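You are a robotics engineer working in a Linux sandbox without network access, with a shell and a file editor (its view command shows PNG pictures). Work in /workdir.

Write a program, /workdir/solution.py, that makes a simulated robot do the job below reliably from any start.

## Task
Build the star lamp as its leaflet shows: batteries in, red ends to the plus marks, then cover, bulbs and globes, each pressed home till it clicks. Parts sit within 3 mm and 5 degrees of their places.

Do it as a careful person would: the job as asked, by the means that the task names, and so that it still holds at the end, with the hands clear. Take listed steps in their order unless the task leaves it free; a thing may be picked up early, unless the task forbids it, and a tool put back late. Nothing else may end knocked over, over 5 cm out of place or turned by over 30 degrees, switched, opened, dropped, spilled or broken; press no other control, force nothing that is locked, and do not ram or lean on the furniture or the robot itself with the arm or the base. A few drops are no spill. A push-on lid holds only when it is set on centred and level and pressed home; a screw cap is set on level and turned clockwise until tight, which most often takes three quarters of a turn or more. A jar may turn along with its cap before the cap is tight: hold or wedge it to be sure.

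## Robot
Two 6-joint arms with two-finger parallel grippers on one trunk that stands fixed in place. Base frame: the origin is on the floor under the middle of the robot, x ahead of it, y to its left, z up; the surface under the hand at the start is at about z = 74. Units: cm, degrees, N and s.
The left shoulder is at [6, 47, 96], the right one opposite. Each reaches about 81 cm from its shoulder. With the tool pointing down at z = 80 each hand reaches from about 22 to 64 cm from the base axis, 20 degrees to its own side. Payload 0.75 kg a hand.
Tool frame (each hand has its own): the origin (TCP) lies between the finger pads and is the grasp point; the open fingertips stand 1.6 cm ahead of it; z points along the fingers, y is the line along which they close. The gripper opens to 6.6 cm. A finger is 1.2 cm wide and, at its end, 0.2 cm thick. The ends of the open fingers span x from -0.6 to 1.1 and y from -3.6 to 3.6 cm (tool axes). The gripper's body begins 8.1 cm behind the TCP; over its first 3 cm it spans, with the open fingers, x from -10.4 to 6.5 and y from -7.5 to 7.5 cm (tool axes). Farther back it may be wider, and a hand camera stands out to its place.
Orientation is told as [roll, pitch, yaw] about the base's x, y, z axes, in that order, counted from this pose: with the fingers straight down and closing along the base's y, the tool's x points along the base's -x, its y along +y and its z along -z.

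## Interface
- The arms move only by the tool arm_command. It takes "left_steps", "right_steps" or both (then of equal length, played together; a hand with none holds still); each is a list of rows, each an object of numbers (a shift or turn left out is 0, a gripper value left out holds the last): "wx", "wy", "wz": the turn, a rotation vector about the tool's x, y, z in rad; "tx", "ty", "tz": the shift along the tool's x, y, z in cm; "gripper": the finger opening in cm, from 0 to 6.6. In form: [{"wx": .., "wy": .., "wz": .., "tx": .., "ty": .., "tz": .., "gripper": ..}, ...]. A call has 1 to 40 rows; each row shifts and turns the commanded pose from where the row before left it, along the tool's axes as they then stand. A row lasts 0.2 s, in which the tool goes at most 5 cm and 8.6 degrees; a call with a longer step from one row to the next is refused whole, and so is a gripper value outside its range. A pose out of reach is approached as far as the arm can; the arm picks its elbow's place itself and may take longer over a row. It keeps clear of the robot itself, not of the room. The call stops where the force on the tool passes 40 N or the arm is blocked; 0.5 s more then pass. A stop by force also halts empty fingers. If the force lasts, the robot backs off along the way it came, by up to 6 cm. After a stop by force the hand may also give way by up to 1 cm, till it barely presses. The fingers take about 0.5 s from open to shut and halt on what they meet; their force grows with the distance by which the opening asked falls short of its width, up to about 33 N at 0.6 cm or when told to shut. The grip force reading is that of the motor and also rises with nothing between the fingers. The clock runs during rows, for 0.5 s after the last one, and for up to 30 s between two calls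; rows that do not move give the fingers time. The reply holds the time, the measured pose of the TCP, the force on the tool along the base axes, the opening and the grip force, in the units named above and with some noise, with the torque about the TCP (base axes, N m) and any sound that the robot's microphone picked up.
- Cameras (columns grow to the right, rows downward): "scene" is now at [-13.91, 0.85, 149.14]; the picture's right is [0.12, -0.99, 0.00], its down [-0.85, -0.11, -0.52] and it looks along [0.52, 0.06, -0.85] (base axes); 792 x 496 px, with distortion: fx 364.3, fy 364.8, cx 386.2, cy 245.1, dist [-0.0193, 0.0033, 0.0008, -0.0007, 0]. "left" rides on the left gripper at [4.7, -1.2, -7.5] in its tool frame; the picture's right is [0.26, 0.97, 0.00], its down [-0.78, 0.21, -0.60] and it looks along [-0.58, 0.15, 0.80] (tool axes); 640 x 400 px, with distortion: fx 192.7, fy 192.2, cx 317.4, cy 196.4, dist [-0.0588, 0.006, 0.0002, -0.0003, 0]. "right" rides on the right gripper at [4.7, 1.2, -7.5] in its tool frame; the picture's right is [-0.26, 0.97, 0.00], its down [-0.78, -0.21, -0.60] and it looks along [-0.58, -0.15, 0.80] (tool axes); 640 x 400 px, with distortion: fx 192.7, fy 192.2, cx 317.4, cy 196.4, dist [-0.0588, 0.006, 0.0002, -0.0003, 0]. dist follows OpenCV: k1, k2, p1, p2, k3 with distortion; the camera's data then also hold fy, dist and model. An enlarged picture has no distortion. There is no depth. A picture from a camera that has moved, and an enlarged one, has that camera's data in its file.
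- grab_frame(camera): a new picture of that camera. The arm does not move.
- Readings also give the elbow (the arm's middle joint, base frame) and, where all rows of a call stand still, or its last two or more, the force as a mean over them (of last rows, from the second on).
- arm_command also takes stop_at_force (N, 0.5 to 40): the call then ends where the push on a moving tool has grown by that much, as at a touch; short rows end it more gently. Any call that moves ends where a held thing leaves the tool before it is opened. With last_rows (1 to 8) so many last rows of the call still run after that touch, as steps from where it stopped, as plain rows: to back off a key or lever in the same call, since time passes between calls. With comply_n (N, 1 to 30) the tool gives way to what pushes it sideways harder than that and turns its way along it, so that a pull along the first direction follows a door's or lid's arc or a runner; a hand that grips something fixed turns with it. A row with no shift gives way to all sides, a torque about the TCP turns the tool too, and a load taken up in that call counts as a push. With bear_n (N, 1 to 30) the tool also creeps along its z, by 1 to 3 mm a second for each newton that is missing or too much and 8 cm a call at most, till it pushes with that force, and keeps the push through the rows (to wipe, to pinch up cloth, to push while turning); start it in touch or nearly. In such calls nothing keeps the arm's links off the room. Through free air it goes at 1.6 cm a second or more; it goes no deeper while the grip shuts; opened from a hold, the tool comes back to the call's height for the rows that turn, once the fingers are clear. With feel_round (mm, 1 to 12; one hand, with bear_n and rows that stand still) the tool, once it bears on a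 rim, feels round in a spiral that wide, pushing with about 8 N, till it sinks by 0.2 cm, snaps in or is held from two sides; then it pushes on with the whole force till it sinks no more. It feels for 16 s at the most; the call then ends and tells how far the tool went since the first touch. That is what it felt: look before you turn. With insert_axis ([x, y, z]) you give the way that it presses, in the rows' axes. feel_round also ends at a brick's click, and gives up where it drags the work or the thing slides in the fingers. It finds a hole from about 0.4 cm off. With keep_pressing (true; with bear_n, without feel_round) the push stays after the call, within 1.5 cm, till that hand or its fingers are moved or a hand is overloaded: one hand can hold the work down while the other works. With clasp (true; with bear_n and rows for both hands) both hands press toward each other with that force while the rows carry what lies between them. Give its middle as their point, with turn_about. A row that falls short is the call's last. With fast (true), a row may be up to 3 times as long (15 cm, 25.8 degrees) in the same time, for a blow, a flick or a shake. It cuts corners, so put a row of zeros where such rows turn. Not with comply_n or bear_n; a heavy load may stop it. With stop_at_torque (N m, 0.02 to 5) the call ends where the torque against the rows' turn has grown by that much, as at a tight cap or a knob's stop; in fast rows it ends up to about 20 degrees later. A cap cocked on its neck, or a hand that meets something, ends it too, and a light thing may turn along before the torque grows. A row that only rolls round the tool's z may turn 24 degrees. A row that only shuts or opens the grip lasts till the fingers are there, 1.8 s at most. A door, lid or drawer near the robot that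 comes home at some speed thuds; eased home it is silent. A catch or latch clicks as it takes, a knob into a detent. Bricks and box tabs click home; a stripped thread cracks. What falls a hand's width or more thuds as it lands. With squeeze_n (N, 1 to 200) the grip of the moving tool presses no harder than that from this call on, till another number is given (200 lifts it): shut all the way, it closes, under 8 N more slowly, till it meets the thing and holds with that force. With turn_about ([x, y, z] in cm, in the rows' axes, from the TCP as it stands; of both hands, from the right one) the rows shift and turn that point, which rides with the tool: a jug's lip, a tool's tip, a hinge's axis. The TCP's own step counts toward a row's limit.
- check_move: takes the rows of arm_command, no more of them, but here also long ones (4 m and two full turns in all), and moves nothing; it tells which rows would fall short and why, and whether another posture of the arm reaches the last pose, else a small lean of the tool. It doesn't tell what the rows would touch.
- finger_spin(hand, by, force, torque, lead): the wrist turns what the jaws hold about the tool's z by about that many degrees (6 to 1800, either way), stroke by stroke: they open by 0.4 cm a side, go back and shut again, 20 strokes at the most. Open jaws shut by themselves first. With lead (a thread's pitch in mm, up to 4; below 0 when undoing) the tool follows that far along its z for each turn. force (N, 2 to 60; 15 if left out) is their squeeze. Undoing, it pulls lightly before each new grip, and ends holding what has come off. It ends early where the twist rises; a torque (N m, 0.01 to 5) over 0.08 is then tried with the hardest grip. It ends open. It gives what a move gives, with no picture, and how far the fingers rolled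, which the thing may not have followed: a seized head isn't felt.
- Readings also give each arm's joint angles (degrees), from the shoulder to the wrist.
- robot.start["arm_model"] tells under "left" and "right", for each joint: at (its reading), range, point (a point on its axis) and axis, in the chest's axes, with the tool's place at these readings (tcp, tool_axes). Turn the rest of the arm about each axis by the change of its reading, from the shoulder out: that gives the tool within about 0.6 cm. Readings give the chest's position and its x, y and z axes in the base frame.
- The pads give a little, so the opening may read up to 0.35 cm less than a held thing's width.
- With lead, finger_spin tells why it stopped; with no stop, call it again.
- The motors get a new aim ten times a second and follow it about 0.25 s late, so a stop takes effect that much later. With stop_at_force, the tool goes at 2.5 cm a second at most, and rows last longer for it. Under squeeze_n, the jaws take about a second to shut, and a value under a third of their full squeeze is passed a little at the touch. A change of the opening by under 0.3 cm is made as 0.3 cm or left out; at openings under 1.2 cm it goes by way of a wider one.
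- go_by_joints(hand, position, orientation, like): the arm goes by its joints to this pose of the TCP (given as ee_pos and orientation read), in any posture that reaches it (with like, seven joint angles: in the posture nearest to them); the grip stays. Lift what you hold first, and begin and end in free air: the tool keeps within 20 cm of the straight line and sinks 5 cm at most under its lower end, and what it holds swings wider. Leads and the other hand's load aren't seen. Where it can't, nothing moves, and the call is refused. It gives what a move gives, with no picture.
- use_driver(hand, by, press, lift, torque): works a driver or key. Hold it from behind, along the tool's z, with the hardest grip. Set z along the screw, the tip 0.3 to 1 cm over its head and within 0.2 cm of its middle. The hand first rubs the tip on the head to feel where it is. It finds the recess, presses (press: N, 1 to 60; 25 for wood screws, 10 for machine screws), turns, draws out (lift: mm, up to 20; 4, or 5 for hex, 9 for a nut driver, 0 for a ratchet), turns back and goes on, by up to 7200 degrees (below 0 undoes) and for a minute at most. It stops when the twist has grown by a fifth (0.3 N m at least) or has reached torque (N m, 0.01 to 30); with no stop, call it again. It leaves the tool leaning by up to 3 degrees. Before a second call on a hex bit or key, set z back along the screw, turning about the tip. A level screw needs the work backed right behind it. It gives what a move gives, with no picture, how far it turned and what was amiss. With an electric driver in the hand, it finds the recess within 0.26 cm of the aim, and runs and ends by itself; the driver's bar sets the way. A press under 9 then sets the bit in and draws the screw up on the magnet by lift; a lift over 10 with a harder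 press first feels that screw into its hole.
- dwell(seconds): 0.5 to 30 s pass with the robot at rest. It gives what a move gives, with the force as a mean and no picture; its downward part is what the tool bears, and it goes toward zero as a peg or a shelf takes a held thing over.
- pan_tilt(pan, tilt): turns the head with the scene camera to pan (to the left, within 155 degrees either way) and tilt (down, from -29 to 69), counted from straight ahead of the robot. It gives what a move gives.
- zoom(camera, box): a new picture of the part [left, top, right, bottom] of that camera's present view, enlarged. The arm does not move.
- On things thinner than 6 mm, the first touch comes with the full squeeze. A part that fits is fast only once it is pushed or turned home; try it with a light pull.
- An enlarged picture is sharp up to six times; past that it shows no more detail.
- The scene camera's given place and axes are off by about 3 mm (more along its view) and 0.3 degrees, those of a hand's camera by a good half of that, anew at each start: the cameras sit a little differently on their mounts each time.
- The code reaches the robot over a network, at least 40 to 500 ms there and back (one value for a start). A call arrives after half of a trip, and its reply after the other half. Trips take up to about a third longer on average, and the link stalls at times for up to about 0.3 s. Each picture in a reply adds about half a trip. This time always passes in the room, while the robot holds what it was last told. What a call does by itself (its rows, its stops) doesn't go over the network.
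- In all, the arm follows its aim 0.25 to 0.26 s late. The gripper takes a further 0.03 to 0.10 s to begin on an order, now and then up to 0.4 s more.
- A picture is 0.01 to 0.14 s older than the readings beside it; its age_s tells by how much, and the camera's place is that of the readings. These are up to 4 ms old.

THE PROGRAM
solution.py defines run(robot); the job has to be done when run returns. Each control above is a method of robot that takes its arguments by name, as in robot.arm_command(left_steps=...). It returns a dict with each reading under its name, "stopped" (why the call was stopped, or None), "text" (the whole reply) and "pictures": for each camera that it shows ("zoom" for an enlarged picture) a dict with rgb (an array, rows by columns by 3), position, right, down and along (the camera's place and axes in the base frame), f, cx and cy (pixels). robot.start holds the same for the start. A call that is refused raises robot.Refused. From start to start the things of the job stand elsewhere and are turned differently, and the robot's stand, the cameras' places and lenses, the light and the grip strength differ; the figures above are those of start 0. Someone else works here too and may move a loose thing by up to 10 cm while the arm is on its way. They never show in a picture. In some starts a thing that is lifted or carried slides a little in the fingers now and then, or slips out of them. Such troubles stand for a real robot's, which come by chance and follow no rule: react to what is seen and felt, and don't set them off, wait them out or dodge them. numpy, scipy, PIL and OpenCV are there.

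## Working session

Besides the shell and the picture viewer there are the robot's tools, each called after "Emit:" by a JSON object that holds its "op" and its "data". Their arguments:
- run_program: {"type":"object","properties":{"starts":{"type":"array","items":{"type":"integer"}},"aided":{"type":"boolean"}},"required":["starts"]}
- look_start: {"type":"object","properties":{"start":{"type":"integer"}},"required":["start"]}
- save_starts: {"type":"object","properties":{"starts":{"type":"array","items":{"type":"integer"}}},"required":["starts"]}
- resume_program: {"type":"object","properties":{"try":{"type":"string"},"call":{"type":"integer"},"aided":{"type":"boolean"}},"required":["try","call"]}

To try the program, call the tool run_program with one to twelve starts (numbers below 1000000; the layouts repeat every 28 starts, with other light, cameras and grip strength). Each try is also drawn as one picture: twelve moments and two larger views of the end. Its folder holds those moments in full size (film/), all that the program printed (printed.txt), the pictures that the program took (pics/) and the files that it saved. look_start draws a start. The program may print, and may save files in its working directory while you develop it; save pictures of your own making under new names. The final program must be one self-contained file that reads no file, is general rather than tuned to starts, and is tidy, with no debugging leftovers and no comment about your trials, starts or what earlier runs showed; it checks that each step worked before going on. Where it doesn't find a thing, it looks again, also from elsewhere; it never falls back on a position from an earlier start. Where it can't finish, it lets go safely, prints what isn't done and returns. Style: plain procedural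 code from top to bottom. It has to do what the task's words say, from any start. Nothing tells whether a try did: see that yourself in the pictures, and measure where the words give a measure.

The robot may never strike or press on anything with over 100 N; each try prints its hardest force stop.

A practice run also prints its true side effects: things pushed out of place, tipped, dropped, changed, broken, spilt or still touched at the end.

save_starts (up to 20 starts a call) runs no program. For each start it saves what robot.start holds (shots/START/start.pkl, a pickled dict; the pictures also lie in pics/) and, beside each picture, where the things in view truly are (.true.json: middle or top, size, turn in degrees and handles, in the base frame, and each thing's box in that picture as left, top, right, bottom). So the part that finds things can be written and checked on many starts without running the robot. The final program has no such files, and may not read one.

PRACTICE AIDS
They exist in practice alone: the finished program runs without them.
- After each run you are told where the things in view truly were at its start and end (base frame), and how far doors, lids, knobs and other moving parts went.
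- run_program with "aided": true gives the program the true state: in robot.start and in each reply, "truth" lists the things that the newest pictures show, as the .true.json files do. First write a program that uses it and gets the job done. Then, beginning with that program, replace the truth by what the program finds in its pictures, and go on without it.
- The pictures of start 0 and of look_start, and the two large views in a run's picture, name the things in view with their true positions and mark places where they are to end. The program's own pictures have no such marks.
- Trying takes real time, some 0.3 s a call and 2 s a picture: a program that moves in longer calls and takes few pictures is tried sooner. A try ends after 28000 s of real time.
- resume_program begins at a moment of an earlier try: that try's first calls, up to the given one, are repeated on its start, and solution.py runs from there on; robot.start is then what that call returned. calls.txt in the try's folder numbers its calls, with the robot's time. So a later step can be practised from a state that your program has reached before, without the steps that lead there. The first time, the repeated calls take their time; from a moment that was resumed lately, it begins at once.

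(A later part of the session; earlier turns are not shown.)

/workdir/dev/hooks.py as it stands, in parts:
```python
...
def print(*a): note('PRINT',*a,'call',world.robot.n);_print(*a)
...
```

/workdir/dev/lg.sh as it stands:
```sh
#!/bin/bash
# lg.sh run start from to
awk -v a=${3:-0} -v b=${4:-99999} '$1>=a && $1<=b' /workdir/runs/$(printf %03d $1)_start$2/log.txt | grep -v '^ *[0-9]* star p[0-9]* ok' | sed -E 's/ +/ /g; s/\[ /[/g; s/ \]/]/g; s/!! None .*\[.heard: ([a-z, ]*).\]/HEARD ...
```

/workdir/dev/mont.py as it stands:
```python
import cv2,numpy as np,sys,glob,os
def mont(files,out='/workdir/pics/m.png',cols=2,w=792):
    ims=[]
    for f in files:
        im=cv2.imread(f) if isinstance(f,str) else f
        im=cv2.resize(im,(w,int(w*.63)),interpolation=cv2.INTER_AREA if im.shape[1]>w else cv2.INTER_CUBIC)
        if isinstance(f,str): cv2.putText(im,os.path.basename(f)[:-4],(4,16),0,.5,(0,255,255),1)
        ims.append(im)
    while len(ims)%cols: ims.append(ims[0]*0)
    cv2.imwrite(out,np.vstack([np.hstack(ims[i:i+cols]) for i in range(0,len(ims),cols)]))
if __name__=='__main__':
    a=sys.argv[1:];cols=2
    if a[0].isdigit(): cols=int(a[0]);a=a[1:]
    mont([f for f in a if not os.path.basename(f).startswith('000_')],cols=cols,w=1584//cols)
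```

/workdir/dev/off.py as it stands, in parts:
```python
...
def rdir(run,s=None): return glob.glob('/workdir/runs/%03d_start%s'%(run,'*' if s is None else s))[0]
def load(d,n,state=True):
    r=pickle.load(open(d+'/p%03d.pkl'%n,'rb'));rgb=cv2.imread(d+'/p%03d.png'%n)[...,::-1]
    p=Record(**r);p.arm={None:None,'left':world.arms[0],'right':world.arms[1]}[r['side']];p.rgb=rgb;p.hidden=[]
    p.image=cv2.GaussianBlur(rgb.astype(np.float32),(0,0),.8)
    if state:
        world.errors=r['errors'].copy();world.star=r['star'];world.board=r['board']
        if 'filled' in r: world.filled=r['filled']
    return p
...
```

Emit:
{"op": "run_program", "data": {"starts": [45,47,30,31,33,44,32,35]}}

```text
start 45: the program ran to its end; ended at 1028 s after 590 calls; force stops 0; side effects: none; picture: runs/032_start45/film.png
truly, at the start (base frame, cm): marquee star middle [56.1, -5.0, 76.7], turned -90.0 degrees; green battery middle [30.5, -14.5, 74.7], turned 145.0 degrees; green battery middle [46.5, -40.1, 75.6], turned 165.0 degrees; battery cover middle [40.3, -28.4, 75.9], turned 82.0 degrees; amber bulb middle [37.8, 20.0, 74.6], turned -159.0 degrees; amber bulb middle [49.6, 29.2, 75.5], turned 80.0 degrees; amber bulb middle [28.3, 10.5, 74.6], turned 50.0 degrees; amber bulb middle [40.5, 25.2, 75.5], turned 34.0 degrees; amber bulb middle [46.3, 26.5, 75.5], turned -80.0 degrees; white globe middle [61.2, 11.9, 76.7], turned -22.0 degrees; white globe middle [61.3, 24.0, 76.7], turned -56.0 degrees; white globe middle [56.5, -20.7, 76.7], turned 21.0 degrees; white globe middle [54.2, -36.1, 76.7], turned -65.0 degrees; white globe middle [60.5, -41.1, 76.7], turned -20.0 degrees; star lamp board middle [56.2, -5.0, 74.9], turned -90.0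 degrees
truly, at the end (base frame, cm): marquee star middle [55.2, -5.5, 76.7], turned -92.0 degrees; green battery middle [55.2, -5.6, 76.4], turned -93.0 degrees; green battery middle [52.7, -5.5, 76.4], turned -92.0 degrees; battery cover middle [54.0, -5.5, 78.3], turned -92.0 degrees; amber bulb middle [62.0, -5.8, 79.1], turned -151.0 degrees; amber bulb middle [47.7, -0.6, 79.1], turned 176.0 degrees; amber bulb middle [56.7, 2.0, 79.1], turned 158.0 degrees; white globe middle [62.0, -5.8, 79.5], turned 125.0 degrees; white globe middle [56.7, 2.0, 79.5], turned -141.0 degrees; white globe middle [56.2, -13.2, 79.5], turned -97.0 degrees; white globe middle [47.7, -0.6, 79.5], turned -66.0 degrees; white globe middle [47.3, -10.0, 79.5], turned 48.0 degrees
The lamp is built: every part has clicked home.

start 47: the program ran to its end; ended at 757 s after 401 calls; force stops 0; side effects: none; picture: runs/032_start47/film.png
truly, at the start (base frame, cm): marquee star middle [56.1, 10.0, 76.7], turned -90.0 degrees; green battery middle [29.2, -9.9, 74.7], turned 142.0 degrees; green battery middle [49.7, -18.7, 75.6], turned -73.0 degrees; battery cover middle [46.7, -27.4, 75.9], turned -5.0 degrees; amber bulb middle [33.5, 3.9, 74.6], turned 170.0 degrees; amber bulb middle [49.8, 37.1, 75.5], turned -72.0 degrees; amber bulb middle [39.8, 28.2, 75.5], turned 36.0 degrees; amber bulb middle [41.6, 47.8, 75.5], turned -54.0 degrees; amber bulb middle [47.3, 46.9, 75.5], turned -40.0 degrees; white globe middle [64.4, 44.8, 76.7], turned 89.0 degrees; white globe middle [63.1, 39.2, 76.7], turned -1.0 degrees; white globe middle [60.9, -26.2, 76.7], turned 12.0 degrees; white globe middle [55.0, -26.2, 76.7], turned -83.0 degrees;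 white globe middle [65.3, -18.3, 76.7], turned -71.0 degrees; star lamp board middle [56.2, 10.0, 74.9], turned -90.0 degrees
truly, at the end (base frame, cm): marquee star middle [56.1, 10.0, 76.7], turned -90.0 degrees; green battery middle [19.2, -11.3, 74.7], turned 147.0 degrees; green battery middle [56.1, 10.0, 76.4], turned -90.0 degrees; battery cover middle [46.7, -27.4, 75.9], turned -5.0 degrees; amber bulb middle [33.5, 3.9, 74.6], turned 170.0 degrees; amber bulb middle [49.9, 36.8, 75.5], turned -65.0 degrees; amber bulb middle [40.1, 28.5, 75.6], turned 41.0 degrees; amber bulb middle [41.9, 47.5, 75.6], turned -49.0 degrees; amber bulb middle [47.6, 46.6, 75.6], turned -44.0 degrees; white globe middle [64.4, 44.8, 76.7], turned 89.0 degrees; white globe middle [63.1, 39.2, 76.7], turned -1.0 degrees; white globe middle [60.9, -26.2, 76.7], turned 12.0 degrees; white globe middle [55.0, -26.2, 76.7], turned -83.0 degrees; white globe middle [65.3, -18.3, 76.7], turned -71.0 degrees
Setback: the battery is not where it was.
Setback: no hand can take a battery.
Setback: no hand can take a battery.
Setback: no hand can take a battery.
Setback: no hand can take a battery.
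Setback: no hand can take a battery.
Setback: no hand can take a battery.
Setback: no hand can take a battery.
Setback: no hand can take a battery.
Setback: no hand can take a battery.
Setback: no hand can take a battery.
Not done: 1 x battery, 1 x cover, 5 x bulb, 5 x globe.

start 30: the program ran to its end; ended at 1093 s after 610 calls; force stops 0; side effects: none; picture: runs/032_start30/film.png
truly, at the start (base frame, cm): marquee star middle [56.1, -5.0, 76.7], turned -90.0 degrees; green battery middle [48.3, -43.4, 75.6], turned -107.0 degrees; green battery middle [34.7, -26.6, 74.7], turned 49.0 degrees; battery cover middle [48.1, -34.9, 75.9], turned -77.0 degrees; amber bulb middle [30.6, -16.9, 74.7], turned 17.0 degrees; amber bulb middle [49.7, 28.2, 75.5], turned -80.0 degrees; amber bulb middle [41.5, 14.4, 75.6], turned 43.0 degrees; amber bulb middle [46.0, 26.4, 75.5], turned -1.0 degrees; amber bulb middle [42.2, 26.4, 75.6], turned 67.0 degrees; white globe middle [64.5, 22.2, 76.7], turned -138.0 degrees; white globe middle [58.6, 26.2, 76.7], turned 123.0 degrees; white globe middle [64.9, -37.8, 76.7], turned 49.0 degrees; white globe middle [56.6, -41.3, 76.7], turned -71.0 degrees; white globe middle [67.7, -25.4, 76.7], turned -90.0 degrees; star lamp board middle [56.2, -5.0, 74.9], turned -90.0 degrees
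truly, at the end (base frame, cm): marquee star middle [55.4, -5.0, 76.7], turned -90.0 degrees; green battery middle [52.9, -5.0, 76.4], turned -90.0 degrees; green battery middle [55.5, -5.0, 76.4], turned -89.0 degrees; battery cover middle [54.2, -5.0, 78.3], turned 90.0 degrees; amber bulb middle [56.7, -12.6, 79.1], turned -66.0 degrees; amber bulb middle [62.2, -5.0, 79.1], turned 123.0 degrees; amber bulb middle [56.7, 2.6, 79.1], turned 158.0 degrees; white globe middle [56.7, 2.6, 79.5], turned 141.0 degrees; white globe middle [47.8, -0.3, 79.5], turned 21.0 degrees; white globe middle [56.7, -12.6, 79.5], turned -32.0 degrees; white globe middle [47.8, -9.7, 79.5], turned 156.0 degrees; white globe middle [62.2, -5.0, 79.5], turned -110.0 degrees
Setback: the bulb is not where it was.
The lamp is built: every part has clicked home.

start 31: the program ran to its end; ended at 1249 s after 678 calls; force stops 0; side effects: none; picture: runs/032_start31/film.png
truly, at the start (base frame, cm): marquee star middle [56.1, 0.0, 76.7], turned -90.0 degrees; green battery middle [51.1, -35.0, 75.6], turned 67.0 degrees; green battery middle [42.1, -16.2, 75.6], turned -91.0 degrees; battery cover middle [43.3, -27.2, 75.9], turned 9.0 degrees; amber bulb middle [38.1, -14.9, 74.6], turned -101.0 degrees; amber bulb middle [43.1, 19.2, 75.5], turned -70.0 degrees; amber bulb middle [48.0, 16.1, 75.5], turned -29.0 degrees; amber bulb middle [42.0, 33.2, 75.5], turned 3.0 degrees; amber bulb middle [40.5, 29.4, 75.5], turned -54.0 degrees; white globe middle [58.8, 26.8, 76.7], turned 104.0 degrees; white globe middle [59.6, 32.3, 76.7], turned 36.0 degrees; white globe middle [68.3, -15.1, 76.7], turned 90.0 degrees; white globe middle [71.3, -25.7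, 76.7], turned 150.0 degrees; white globe middle [55.5, -28.9, 76.7], turned 1.0 degrees; star lamp board middle [56.2, 0.0, 74.9], turned -90.0 degrees
truly, at the end (base frame, cm): marquee star middle [51.3, -0.1, 76.7], turned -90.0 degrees; green battery middle [51.4, -0.1, 76.4], turned -89.0 degrees; green battery middle [48.9, -0.1, 76.4], turned -89.0 degrees; battery cover middle [50.1, -0.1, 78.3], turned -90.0 degrees; amber bulb middle [52.6, -7.7, 79.1], turned 107.0 degrees; amber bulb middle [58.1, -0.1, 79.1], turned -98.0 degrees; amber bulb middle [52.7, 7.5, 79.1], turned 72.0 degrees; amber bulb middle [43.7, 4.7, 79.1], turned 121.0 degrees; amber bulb middle [43.7, -4.7, 79.1], turned 125.0 degrees; white globe middle [43.7, 4.7, 79.5], turned -48.0 degrees; white globe middle [52.7, 7.5, 79.5], turned -78.0 degrees; white globe middle [58.1, -0.1, 79.5], turned 127.0 degrees; white globe middle [52.6, -7.7, 79.5], turned -129.0 degrees; white globe middle [43.7, -4.7, 79.5], turned -89.0 degrees
Setback: the bulb is not where it was.
Setback: the bulb does not go in.
The lamp is built: every part has clicked home.

start 33: the program ran to its end; ended at 1053 s after 562 calls; force stops 0; side effects: none; picture: runs/032_start33/film.png
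truly, at the start (base frame, cm): marquee star middle [61.1, -5.0, 76.7], turned -90.0 degrees; green battery middle [39.8, -29.7, 74.7], turned -75.0 degrees; green battery middle [36.4, -20.4, 74.7], turned -48.0 degrees; battery cover middle [50.4, -40.6, 75.9], turned -123.0 degrees; amber bulb middle [46.3, 20.3, 75.5], turned -7.0 degrees; amber bulb middle [53.4, 14.4, 75.5], turned 82.0 degrees; amber bulb middle [41.7, 13.4, 74.6], turned 171.0 degrees; amber bulb middle [48.7, 24.6, 75.5], turned -75.0 degrees; amber bulb middle [39.9, 32.6, 74.7], turned 162.0 degrees; white globe middle [57.8, 18.4, 76.7], turned -63.0 degrees; white globe middle [72.9, 18.0, 76.7], turned 3.0 degrees; white globe middle [65.0, -21.1, 76.7], turned 28.0 degrees; white globe middle [67.7, -33.7, 76.7], turned -23.0 degrees; white globe middle [62.9, -39.2, 76.7], turned -127.0 degrees
truly, at the end (base frame, cm): marquee star middle [56.4, -6.9, 76.7], turned -97.0 degrees; green battery middle [54.0, -6.6, 76.4], turned -96.0 degrees; green battery middle [56.5, -6.9, 76.4], turned -96.0 degrees; battery cover middle [55.2, -6.8, 78.3], turned 83.0 degrees; amber bulb middle [48.2, -10.6, 79.1], turned 142.0 degrees; amber bulb middle [56.7, -14.6, 79.1], turned -94.0 degrees; amber bulb middle [58.7, 0.5, 79.1], turned 77.0 degrees; amber bulb middle [63.2, -7.8, 79.1], turned -129.0 degrees; amber bulb middle [49.4, -1.3, 79.1], turned 140.0 degrees; white globe middle [58.7, 0.5, 79.5], turned -35.0 degrees; white globe middle [63.2, -7.8, 79.5], turned -140.0 degrees; white globe middle [56.7, -14.6, 79.5], turned 62.0 degrees; white globe middle [49.4, -1.3, 79.5], turned 4.0 degrees; white globe middle [48.2, -10.6, 79.5], turned 129.0 degrees
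The lamp is built: every part has clicked home.

start 44: the program ran to its end; ended at 1140 s after 580 calls; force stops 0; side effects: none; picture: runs/032_start44/film.png
truly, at the start (base frame, cm): marquee star middle [56.1, -10.0, 76.7], turned -90.0 degrees; green battery middle [35.4, -21.8, 74.7], turned -41.0 degrees; green battery middle [50.2, -32.3, 75.6], turned -142.0 degrees; battery cover middle [44.5, -42.6, 75.9], turned 59.0 degrees; amber bulb middle [41.2, 11.9, 75.6], turned 163.0 degrees; amber bulb middle [38.1, 10.9, 74.6], turned -166.0 degrees; amber bulb middle [48.2, 6.1, 75.6], turned 72.0 degrees; amber bulb middle [50.6, 25.5, 75.5], turned -36.0 degrees; amber bulb middle [45.1, 21.0, 75.5], turned -90.0 degrees; white globe middle [65.2, 20.8, 76.7], turned 156.0 degrees; white globe middle [65.4, 5.9, 76.7], turned -105.0 degrees; white globe middle [66.1, -42.8, 76.7], turned 161.0 degrees; white globe middle [58.6, -42.2, 76.7], turned 33.0 degrees; white globe middle [68.8, -26.8, 76.7], turned -60.0 degrees; star lamp board middle [56.2, -10.0, 74.9], turned -90.0 degrees
truly, at the end (base frame, cm): marquee star middle [55.9, -9.9, 76.7], turned -90.0 degrees; green battery middle [56.0, -9.9, 76.5], turned -91.0 degrees; green battery middle [53.5, -9.9, 76.4], turned -90.0 degrees; battery cover middle [54.7, -9.9, 78.3], turned -91.0 degrees; amber bulb middle [48.2, -14.5, 79.1], turned 103.0 degrees; amber bulb middle [62.7, -9.9, 79.1], turned 168.0 degrees; amber bulb middle [57.3, -2.3, 79.1], turned 166.0 degrees; white globe middle [48.3, -5.1, 79.5], turned 78.0 degrees; white globe middle [57.3, -2.3, 79.5], turned -128.0 degrees; white globe middle [57.1, -17.5, 79.5], turned -164.0 degrees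; white globe middle [48.2, -14.5, 79.5], turned 107.0 degrees; white globe middle [62.7, -9.9, 79.5], turned -7.0 degrees
The lamp is built: every part has clicked home.

start 32: the program ran to its end; ended at 851 s after 434 calls; force stops 2, the hardest at 42 N; side effects: none; picture: runs/032_start32/film.png
truly, at the start (base frame, cm): marquee star middle [56.1, 0.0, 76.7], turned -90.0 degrees; green battery middle [29.9, -20.6, 74.7], turned 0.0 degrees; green battery middle [26.3, -0.1, 74.7], turned 46.0 degrees; battery cover middle [48.7, -30.8, 75.9], turned -99.0 degrees; amber bulb middle [43.7, 30.7, 75.5], turned 55.0 degrees; amber bulb middle [47.9, 36.6, 75.5], turned -11.0 degrees; amber bulb middle [43.7, 24.9, 75.5], turned -158.0 degrees; amber bulb middle [42.3, 27.7, 75.5], turned 7.0 degrees; amber bulb middle [50.7, 29.2, 75.5], turned -35.0 degrees; white globe middle [56.7, 33.5, 76.7], turned 58.0 degrees; white globe middle [55.8, 21.9, 76.7], turned -145.0 degrees; white globe middle [67.3, -31.4, 76.7], turned 31.0 degrees; white globe middle [60.3, -32.7, 76.7], turned -35.0 degrees; white globe middle [56.8, -24.1, 76.7], turned -124.0 degrees; star lamp board middle [56.2, 0.0, 74.9], turned -90.0 degrees
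truly, at the end (base frame, cm): marquee star middle [47.8, 3.2, 76.7], turned -95.0 degrees; green battery middle [45.3, 3.4, 76.4], turned -94.0 degrees; green battery middle [48.4, 2.4, 77.2], turned -81.0 degrees; battery cover middle [48.7, -30.8, 75.9], turned -99.0 degrees; amber bulb middle [44.0, 31.0, 75.6], turned 50.0 degrees; amber bulb middle [48.4, 36.5, 75.6], turned -8.0 degrees; amber bulb middle [43.7, 24.8, 75.6], turned -158.0 degrees; amber bulb middle [42.8, 27.7, 75.6], turned 5.0 degrees; amber bulb middle [51.1, 28.9, 75.6], turned -33.0 degrees; white globe middle [56.7, 33.5, 76.7], turned 58.0 degrees; white globe middle [55.8, 21.9, 76.7], turned -145.0 degrees; white globe middle [67.3, -31.4, 76.7], turned 31.0 degrees; white globe middle [60.3, -32.7, 76.7], turned -35.0 degrees; white globe middle [56.8, -24.1, 76.7], turned -124.0 degrees
Setback: the left arm was stopped: stopped in row 1 (left hand): the force on the tool passed its limit at 40 N (the readings are from after the stop); the commanded pose is now the measured one.
Setback: the left arm was stopped: stopped in row 1 (left hand): the force on the tool passed its limit at 42 N (the readings are from after the stop); the commanded pose is now the measured one.
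Setback: the battery does not click home.
Setback: the battery is not where it was.
Setback: the battery is not where it was.
Setback: the battery is not where it was.
Setback: the battery is not where it was.
Setback: the battery is not where it was.
Setback: no hand can take a battery.
Setback: no hand can take a battery.
Not done: 1 x battery, 1 x cover, 5 x bulb, 5 x globe.

start 35: the program ran to its end; ended at 948 s after 568 calls; force stops 0; side effects: none; picture: runs/032_start35/film.png
truly, at the start (base frame, cm): marquee star middle [56.1, -5.0, 76.7], turned -90.0 degrees; green battery middle [31.8, -16.2, 74.7], turned -126.0 degrees; green battery middle [43.7, -32.3, 75.6], turned 125.0 degrees; battery cover middle [44.9, -41.8, 75.9], turned 153.0 degrees; amber bulb middle [30.7, 20.7, 74.7], turned 124.0 degrees; amber bulb middle [50.0, 33.4, 75.5], turned 44.0 degrees; amber bulb middle [32.9, 19.5, 74.6], turned -167.0 degrees; amber bulb middle [42.3, 14.8, 75.6], turned -17.0 degrees; amber bulb middle [30.0, 14.7, 74.6], turned 43.0 degrees; white globe middle [66.7, 16.9, 76.7], turned -67.0 degrees; white globe middle [56.4, 19.7, 76.7], turned 88.0 degrees; white globe middle [63.7, -40.2, 76.7], turned 31.0 degrees; white globe middle [56.3, -38.9, 76.7], turned -3.0 degrees; white globe middle [72.0, -29.3, 76.7], turned -10.0 degrees; star lamp board middle [56.2, -5.0, 74.9], turned -90.0 degrees
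truly, at the end (base frame, cm): marquee star middle [55.3, -5.4, 76.7], turned -91.0 degrees; green battery middle [52.9, -5.4, 76.5], turned -91.0 degrees; green battery middle [55.4, -5.4, 76.4], turned -91.0 degrees; battery cover middle [54.1, -5.4, 78.3], turned -91.0 degrees; amber bulb middle [62.1, -5.5, 79.1], turned -168.0 degrees; amber bulb middle [56.5, -13.1, 79.1], turned 43.0 degrees; amber bulb middle [47.6, -10.0, 79.1], turned 102.0 degrees; amber bulb middle [47.7, -0.6, 79.1], turned 88.0 degrees; white globe middle [56.7, 2.1, 79.5], turned -91.0 degrees; white globe middle [47.7, -0.6, 79.5], turned 61.0 degrees; white globe middle [47.6, -10.0, 79.5], turned 72.0 degrees; white globe middle [56.5, -13.1, 79.5], turned 132.0 degrees; white globe middle [62.1, -5.5, 79.5], turned 8.0 degrees
Setback: the globe is not where it was.
The lamp is built: every part has clicked home.
```

```bash
cd /workdir; cp -r dev/src dev/src_032; for s in 45 47 30 31 33 44 32 35; do echo "== $s"; grep -E "INSERT|POKE|pop|thud" runs/032_start$s/log.txt | sed -E 's/ +/ /g; s/INSERT //; s/\[[^]]*\] \[[^]]*\] call [0-9]+//; s/ (left|right) tilt//; s/battery/ba/; s/cover/co/; s/bulb/bu/; s/globe/gl/; s/ call [0-9]+//; s/^ ?[0-9]+ //' | tr '\n' ';' | sed 's/  / /g'; echo; done; cat runs/032_start*/log.txt | grep '!!' | sed -E 's/^ *[0-9]+ //' | cut -c1-150 | sed -E 's/[0-9.]+/N/g' | sort | uniq -c | sort -rn | head
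```

```text
== 45
ba RESTS 17;POKE ba 1 True 17;ba MISS 24;ba OK 21;co OK 20;bu OK 44;bu OK 47;bu OK 37;bu OK 39;bu OK 40;gl OK 18;gl OK 17;gl OK 28;gl OK 41;gl OK 35;
== 47
ba OK 16;
== 30
ba OK 21;ba RESTS 15;POKE ba 1 True 17;co RESTS 19;POKE co 0 True 17;bu OK 49;bu OK 50;bu OK 44;bu OK 45;bu OK 45;gl OK 18;gl OK 17;gl OK 23;gl OK 35;gl OK 33;
== 31
ba OK 22;ba RESTS 28;POKE ba 1 True 18;co OK 19;bu OK 50;bu MISS 46;bu OK 45;bu OK 53;bu RESTS 45;POKE bu 1 True 11;bu MISS 39;bu MISS 40;bu MISS 39;bu MISS 40;bu MISS 41;bu MISS 41;bu OK 38;gl OK 5;gl OK 23;gl RESTS 23;POKE gl 1 True 12;gl OK 36;gl OK 36;
== 33
ba OK 22;ba RESTS 21;POKE ba 1 True 16;co OK 19;bu OK 38;bu OK 54;bu OK 50;bu MISS 45;bu OK 44;bu OK 44;gl OK 6;gl OK 41;gl OK 22;gl OK 41;gl OK 34;
== 44
ba OK 14;ba RESTS 15;POKE ba 1 True 11;co RESTS 13;POKE co 0 True 11;bu OK 50;bu RESTS 43;POKE bu 1 True 29;bu MISS 50;bu OK 50;bu MISS 44;bu OK 44;bu OK 46;gl OK 6;gl OK 29;gl OK 35;gl OK 34;gl OK 41;
== 32
ba RESTS 23;POKE ba 1 True 17;ba MISS 16;ba MISS 17;ba MISS 15;ba MISS 13;ba RESTS 15;POKE ba 0 False 22;
== 35
ba OK 22;ba OK 12;co RESTS 19;POKE co 0 True 17;bu MISS 45;bu OK 44;bu OK 44;bu OK 51;bu OK 53;bu MISS 45;bu OK 42;gl OK 41;gl OK 17;gl RESTS 17;POKE gl 4 True 11;gl OK 42;gl OK 35;
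     80 !! ['heard: snap']
      2 !! ['stopped in row N (left hand): the force on the tool passed its limit at N N (the readings are from after the stop); the commanded pose is now th
```

View /workdir/runs/032_start33/film.png

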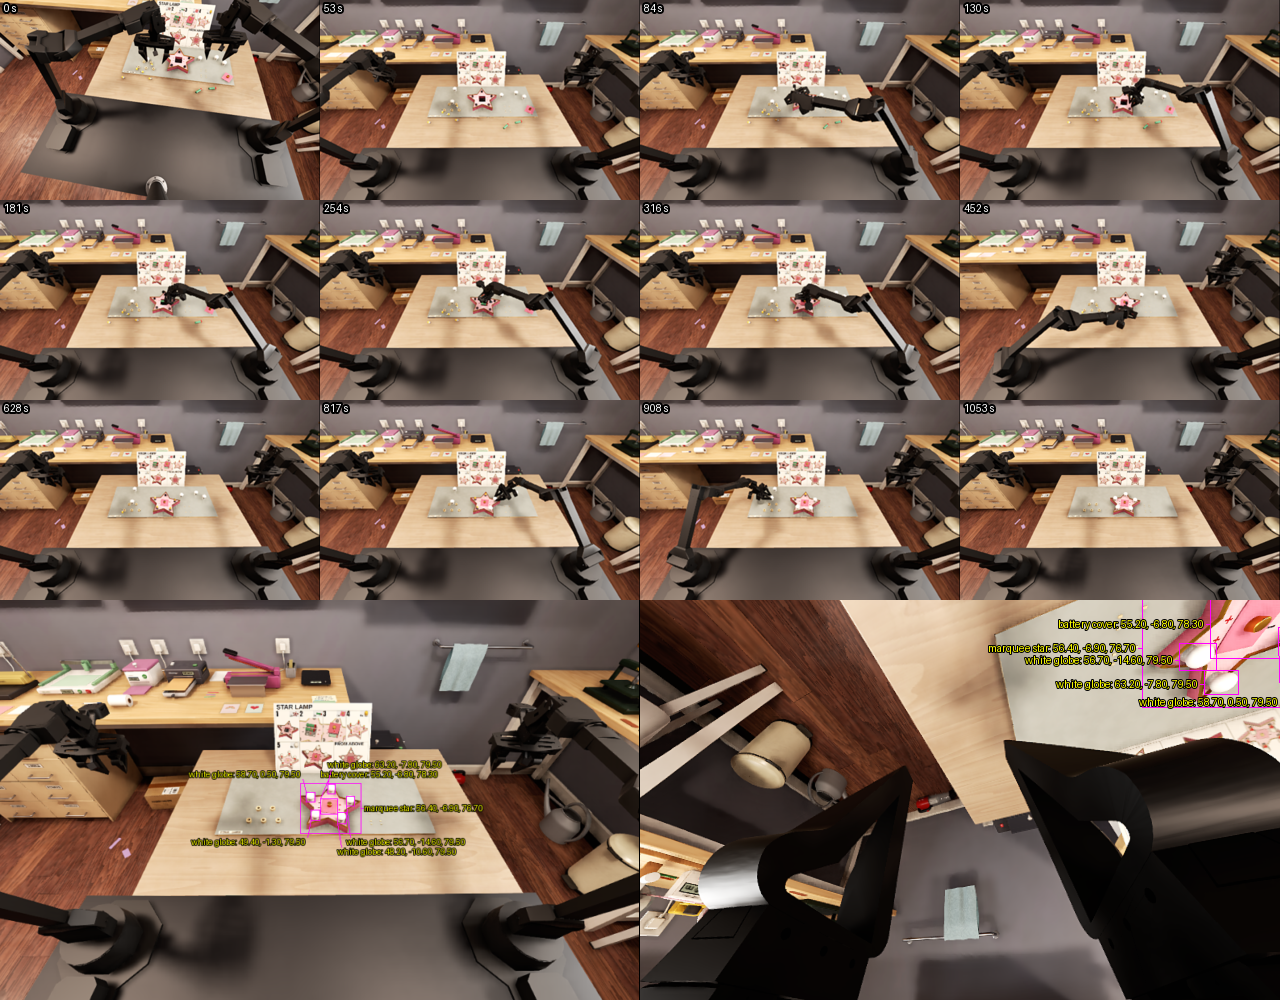

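```bash
cd /workdir; dev/lg.sh 32 32 95 520 130 | grep -v ' fit p'; ls runs/032_start47/p*.png | wc -l;  dev/lg.sh 32 47 150 330 170 | grep -v ' fit p' | head -20
```

```text
 98 parts [('ba', [26.5, -.1]), ('ba', [30.0, -20.5]), ('co', [48.7, -30.6]), ('bu', [43.7, 24.7]), ('bu', [43.7, 30.5]), ('bu', [
 98 SLIDE [54.86 .02] [50.46 .02]
 130 grasp left off [0. .04 -.07 -.08 .09 .11] width 1.71 of 1.8 ff 33.3
 142 PLAN battery [30.02 -20.5 74.42] right call 57 cost 1.8 pitch -69 tilt 21 open 3.0
 162 grasp right off [.02 -.19 .01 -.25 .02 -.03] width 1.31 of 1.43 ff 32.5
 165 held p28 [1.32 .03 1.5] [.06 .03 -.08 -.12 -.29 .37] 1.31
 171 held p29 [1.07 -.03 1.88] [-.18 -.03 .29 -.13 -1.15 .28] 1.31
 177 lined3 [.02 .02 2.59 .06 -.11 -.12] [-7.2, -7.1, 2.8] 1.31
 189 down7 [.09 .12 .14 .28 -.14 .03] [-4.8, -3.9, 7.2] 1.3
 191 lean 9 [.09 .09 .14 .08 -.1 -.24] [3.1, 3.7, 10.8] 1.3
 192 lean 13 [.03 .04 .14 -.16 .04 -.07] [5.9, 6.6, 13.8] 1.3
 194 lean 17 [.03 .02 .14 -.16 .04 -.07] [19.4, 17.4, 16.8] 1.3
 195 lean 3 [.01 .05 .14 -.07 .06 .13] [-2.3, -2.7, 6.5] 1.3
 199 INSERT battery RESTS [-1.3 0.] [0. 0.] call 70 right tilt 23
 224 lined4 [.39 -.19 .78] [-8.9, 9.0, 2.6] .5
 230 down3 [.58 -.25 .53] [-3.6, 4.1, 7.2] .5
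 231 !! ['heard: snap']
 231 lean 12 [.33 -.04 .07] [4.2, -5.0, 9.9] .46
 232 lean 3 [.25 -.01 .07] [-4.6, 5.0, 7.9] .5
 235 POKE battery 1 True call 89 left tilt 17
 235 PLAN battery [26.48 -.1 74.42] left stop call 104 cost 3.7 pitch -69 tilt 21 open 3.0
 262 grasp left off [.02 -.03 .03 .32 .04 -.05] width 1.3 of 1.43 ff 32.9
 264 held p35 [.53 -0. 1.21] [.06 -0. -.1 -.07 -.76 .24] 1.3
 281 LAID battery [30.22 27.73 74.41]
 281 PLAN battery [30.22 27.73 74.41] left call 125 cost .9 pitch 111 tilt 21 open 3.0
 306 !! ['stopped in row 1 (left hand): the force on the tool passed its limit at 40 N (the readings are from after the stop); the
 306 grasp left off [-.23 -.1 .12 .4 .22 -.53] width 1.3 of 1.43 ff 32.8
 306 PRINT Setback: the left arm was stopped: stopped in row 1 (left hand): the force on the tool passed its limit at 40 N (the re
 318 parts [('ba', [29.9, 27.6]), ('co', [48.9, -30.7]), ('bu', [44.0, 24.7]), ('bu', [44.3, 30.8]), ('bu', [48.7, 36.2]), ('bu', 
 318 PLAN battery [29.91 27.62 74.42] left call 148 cost 2.1 pitch -111 tilt 21 open 3.0
 348 !! ['stopped in row 1 (left hand): the force on the tool passed its limit at 42 N (the readings are from after the stop); the
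 348 grasp left off [-.32 -.3 .2 .05 .26 -.64] width 1.3 of 1.43 ff 33.0
 348 PRINT Setback: the left arm was stopped: stopped in row 1 (left hand): the force on the tool passed its limit at 42 N (the re
 358 parts [('ba', [29.5, 27.6]), ('co', [48.9, -30.7]), ('bu', [44.0, 24.7]), ('bu', [44.3, 30.8]), ('bu', [48.7, 36.2]), ('bu', 
 358 PLAN battery [29.5 27.64 74.42] left call 171 cost 2.6 pitch 104 tilt 14 open 3.0
 385 grasp left off [-.17 .04 .05 .42 .2 -.24] width 1.31 of 1.43 ff 32.5
 388 held p53 [1.33 .01 1.24] [.14 .01 -.21 -.06 -.61 .51] 1.3
 400 held p54 [1.35 -.01 1.18] [.17 -.01 -.28 -.14 1.35 .66] 1.3
 406 lined3 [.01 -.03 2.4 -.11 .02 .15] [2.1, -1.4, 2.9] 1.3
 414 down5 [.17 -.08 .58 -.14 -.43 -.28] [-2.9, 3.8, 9.5] 1.3
 417 INSERT battery MISS [1.3 0.] [0. 0.] call 185 left tilt 16
 417 held p57 [1.25 .05 1.3] [.06 .05 -.16 -.1 -.1 .52] 1.31
 423 lined3 [-.03 -.05 2.6 -.23 .08 -.13] [1.3, -2.1, 2.4] 1.3
 438 down9 [.04 -.12 .47 -.24 -.18 .08] [-9.5, 7.8, 10.1] 1.31
 441 INSERT battery MISS [1.3 0.] [0. 0.] call 197 left tilt 17
 441 held p60 [1.29 -.01 1.16] [.11 -.01 -.3 -.17 2.76 .81] 1.3
 447 lined3 [.21 -.07 2.4 -.24 -.34 -.01] [2.8, -1.9, 2.5] 1.3
 462 down9 [.29 -.03 .44 -.15 -.2 -.35] [-14.9, 15.1, 8.8] 1.3
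 465 INSERT battery MISS [1.3 0.] [.16 0.] call 213 left tilt 15
 465 held p63 [1.27 .01 1.11] [.09 .01 -.35 -.07 5.04 .31] 1.3
 471 lined3 [-.19 -.09 2.33 -.27 -.06 -.07] [2.7, -1.7, 3.1] 1.3
 483 down7 [-.14 -.11 .59 -.25 .16 .3] [-8.7, 6.1, 10.2] 1.31
 485 INSERT battery MISS [1.3 0.] [-.16 0.] call 229 left tilt 13
 485 held p66 [1.1 .04 1.34] [-.09 .04 -.12 -.21 1.65 .9] 1.3
 494 lined4 [.11 -.1 2.29 -.11 -.05 -.02] [2.7, -2.1, 3.3] 1.3
 512 down11 [.12 -.26 .16 -.26 -.15 .34] [-5.4, 4.2, 9.1] 1.3
 513 lean 9 [.08 -.19 .14 -.08 -.02 .33] [5.4, -3.7, 11.8] 1.3
 515 lean 13 [.08 -.14 .12 .01 -.01 .53] [12.9, -12.4, 16.0] 1.3
 516 lean 17 [.06 -.12 .12 .19 .13 .53] [13.9, -13.4, 15.9] 1.3
 518 lean 3 [.05 -.14 .11 .17 .22 .52] [-12.0, 11.3, 7.0] 1.3
261
 156 LAID battery [30.01 -3.89 74.36]
 156 PLAN battery [30.01 -3.89 74.36] left call 72 cost .3 pitch 104 tilt 14 open 3.0
 183 grasp left off [-.2 -.13 .05 -0. -.16 -.27] width 1.28 of 1.43 ff 32.9
 186 held p34 [.5 -0. 1.11] [.18 -0. -.12 -.12 -.62 .46] 1.28
 191 held p35 [.51 -.02 1.09] [.19 -.02 -.14 -.06 -.46 .18] 1.28
 197 lined4 [.02 -.1 2.26 -.14 0. -.14] [4.5, -2.6, 3.4] 1.28
 209 down8 [.12 -.08 .11 -.03 -.3 .17] [-15.1, 11.1, 5.7] 1.28
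 210 !! ['heard: snap']
 210 lean 9 [-.01 -.03 -.17 .47 -.15 .02] [.5, -1.7, 6.7] 1.28
 212 lean 3 [0. -.04 -.18 .38 -.14 .02] [2.9, -.5, 6.7] 1.28
 215 INSERT battery OK [1.3 0.] [0. 0.] call 88 left tilt 16
 221 parts [('co', [46.1, -27.8]), ('bu', [33.2, 3.4]), ('bu', [40.0, 27.9]), ('bu', [49.7, 36.0]), ('bu', [41.9, 46.7]), ('bu', [47.5, 45.7]), ('gl', [62.8, 38.2]), ('gl
 221 parts [('co', [46.1, -27.8]), ('bu', [33.2, 3.4]), ('bu', [40.0, 27.9]), ('bu', [49.7, 36.0]), ('bu', [41.9, 46.7]), ('bu', [47.5, 45.7]), ('gl', [62.8, 38.2]), ('gl
 221 parts [('co', [46.1, -27.8]), ('bu', [33.2, 3.4]), ('bu', [40.0, 27.9]), ('bu', [49.7, 36.0]), ('bu', [41.9, 46.7]), ('bu', [47.5, 45.7]), ('gl', [62.8, 38.2]), ('gl
 221 parts [('co', [46.1, -27.8]), ('bu', [33.2, 3.4]), ('bu', [40.0, 27.9]), ('bu', [49.7, 36.0]), ('bu', [41.9, 46.7]), ('bu', [47.5, 45.7]), ('gl', [62.8, 38.2]), ('gl
 221 parts [('co', [46.1, -27.8]), ('bu', [33.2, 3.4]), ('bu', [40.0, 27.9]), ('bu', [49.7, 36.0]), ('bu', [41.9, 46.7]), ('bu', [47.5, 45.7]), ('gl', [62.8, 38.2]), ('gl
 221 parts [('co', [46.1, -27.8]), ('bu', [33.2, 3.4]), ('bu', [40.0, 27.9]), ('bu', [49.7, 36.0]), ('bu', [41.9, 46.7]), ('bu', [47.5, 45.7]), ('gl', [62.8, 38.2]), ('gl
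 221 parts [('co', [46.1, -27.8]), ('bu', [33.2, 3.4]), ('bu', [40.0, 27.9]), ('bu', [49.7, 36.0]), ('bu', [41.9, 46.7]), ('bu', [47.5, 45.7]), ('gl', [62.8, 38.2]), ('gl
 236 parts [('co', [46.1, -27.8]), ('bu', [33.2, 3.4]), ('bu', [40.0, 27.9]), ('bu', [49.7, 36.0]), ('bu', [41.9, 46.7]), ('bu', [47.5, 45.7]), ('gl', [62.8, 38.2]), ('gl
 247 parts [('co', [46.1, -27.8]), ('bu', [33.2, 3.4]), ('bu', [40.0, 27.9]), ('bu', [49.7, 36.0]), ('bu', [41.9, 46.7]), ('bu', [47.5, 45.7]), ('gl', [62.8, 38.2]), ('gl
```

```bash
cd /workdir; cat > /tmp/t.py <<'EOF'
exec(open('/workdir/dev/off.py').read())
d=rdir(32,47)
for n in range(21,62):
    r=pickle.load(open(d+'/p%03d.pkl'%n,'rb'));print(n,r['side'] and r['side'][0],int(r['t']),end='; ')
print()
d=rdir(32,32)
for n in range(66,90):
    r=pickle.load(open(d+'/p%03d.pkl'%n,'rb'));print(n,r['side'] and r['side'][0],int(r['t']),end='; ')
EOF
python /tmp/t.py; dev/lg.sh 32 32 519 700 130 | grep -v parts | head -30; grep parts runs/032_start47/log.txt | grep "'ba'" | sed -E "s/\('(co|bu|gl)', \[[^]]*\]\),? ?//g" | head -5; grep PRINT runs/032_start47/log.txt | head -3
```

```text
21 None 92; 22 None 92; 23 r 105; 24 None 112; 25 None 112; 26 None 112; 27 None 112; 28 None 112; 29 None 112; 30 None 112; 31 r 124; 32 r 140; 33 l 168; 34 l 185; 35 l 190; 36 l 190; 37 l 190; 38 None 220; 39 None 220; 40 None 220; 41 None 220; 42 None 220; 43 None 220; 44 None 220; 45 None 220; 46 None 220; 47 None 220; 48 None 220; 49 None 220; 50 None 220; 51 l 235; 52 r 247; 53 l 260; 54 None 269; 55 None 269; 56 None 269; 57 None 269; 58 None 269; 59 None 269; 60 None 269; 61 None 269; 
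66 l 485; 67 l 485; 68 l 485; 69 l 528; 70 l 528; 71 None 556; 72 None 556; 73 None 556; 74 None 556; 75 None 556; 76 None 556; 77 None 556; 78 l 570; 79 l 570; 80 None 594; 81 None 594; 82 l 602; 83 None 611; 84 None 611; 85 None 611; 86 None 611; 87 None 611; 88 None 611; 89 None 611;  522 INSERT battery RESTS [1.3 0.] [.05 -.15] call 243 left tilt 15
 536 lined3 [.37 -.34 1.15] [-4.8, 4.6, 4.4] .38
 539 down2 [.48 -.33 1.14] [1.5, .7, 9.8] .38
 540 lean 12 [.24 -.2 1.04] [5.9, -6.0, 16.4] .38
 542 lean 17 [.04 .05 .89] [2.8, -3.9, 21.2] .4
 543 lean 22 [-.14 .3 .77] [6.4, -5.6, 25.7] .38
 545 lean 27 [-.33 .49 .6] [9.0, -8.9, 33.6] .38
 546 lean 3 [.22 .02 .78] [-5.6, 3.8, 3.1] .38
 549 POKE battery 0 False call 267 left tilt 22
 549 PRINT Setback: the battery does not click home. call 281
 556 SLIDE [50.94 1.16] [50.17 5.49]
 584 grasp left off [.03 .02 .09 0. .02 -.01] width 1.71 of 1.8 ff 32.9
 595 PLAN battery [51.41 1. 78.19] left call 306 cost 3.7 pitch -104 tilt 14 open 3.0
 603 fit p82 battery 9 .10 [.2 -.52 -.02 .3 .28 -.29]
 603 fit p82 battery 11 .12 [.17 -.19 .04 -.13 -.1 -5.74]
 603 PRINT Setback: the battery is not where it was. call 308
 611 SLIDE [49.33 3.87] [48.57 -.46]
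 637 grasp left off [-.03 .11 -.12 .18 .47 .13] width 1.7 of 1.8 ff 32.6
 649 PLAN battery [49.87 3.48 78.2] left stop call 333 cost 4.0 pitch -104 tilt 14 open 3.0
 657 fit p94 battery 4 .04 [-.6 .16 -.05 .25 .22 1.57]
 657 fit p94 battery 5 .06 [-.21 -.16 -.01 .01 0. 3.79]
 657 PRINT Setback: the battery is not where it was. call 335
 665 SLIDE [48.89 .33] [48.13 -4.]
 692 grasp left off [.01 .05 .04 .04 -.06 -.07] width 1.71 of 1.8 ff 33.2
   92 parts [('ba', [49.1, -19.0]), ('ba', [28.7, -10.1]), ] unseen [0, 0, 0, 0]
  113 parts [('ba', [49.1, -19.0]), ] unseen [1, 0, 0, 0]
  260 parts [('ba', [18.3, -11.5])] unseen [0, 0, 0, 0]
  315 parts [('ba', [18.3, -11.5])] unseen [0, 0, 0, 0]
  370 parts [('ba', [18.3, -11.5])] unseen [0, 0, 0, 0]
  105 PRINT Setback: the battery is not where it was. call 42
  260 PRINT Setback: no hand can take a battery. call 129
  315 PRINT Setback: no hand can take a battery. call 159
```

```bash
cd /workdir; python dev/mont.py 3 runs/032_start47/p023.png runs/032_start47/p053.png runs/032_start47/p026.png runs/032_start32/p066.png runs/032_start32/p070.png runs/032_start32/p072.png; grep -n "grasp left off \[-0.23" -B3 runs/032_start32/log.txt | cut -c1-150; sed -n '140,148p' runs/032_start32/calls.txt | cut -c1-100 | tr '\n' ';'
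```

```text
49-  281 PLAN battery [30.22 27.73 74.41] left  call 125 cost 0.9 pitch 111 tilt 21 open 3.0
50-  292  fit p36 battery 84 0.92 [-0.11  0.12 -0.1  -0.14 -0.17  0.26]
51-  306 !! ['stopped in row 1 (left hand): the force on the tool passed its limit at 40 N (the readings are from after the stop); the commanded pose 
52:  306  grasp left off [-0.23 -0.1   0.12  0.4   0.22 -0.53] width 1.3 of 1.43 ff 32.8
140 312.2 s arm_command;141 318.0 s arm_command;142 318.4 s zoom;143 319.0 s zoom;144 319.9 s zoom;145 320.5 s zoom;146 321.1 s zoom;147 321.7 s zoom;148 322.4 s zoom;
```

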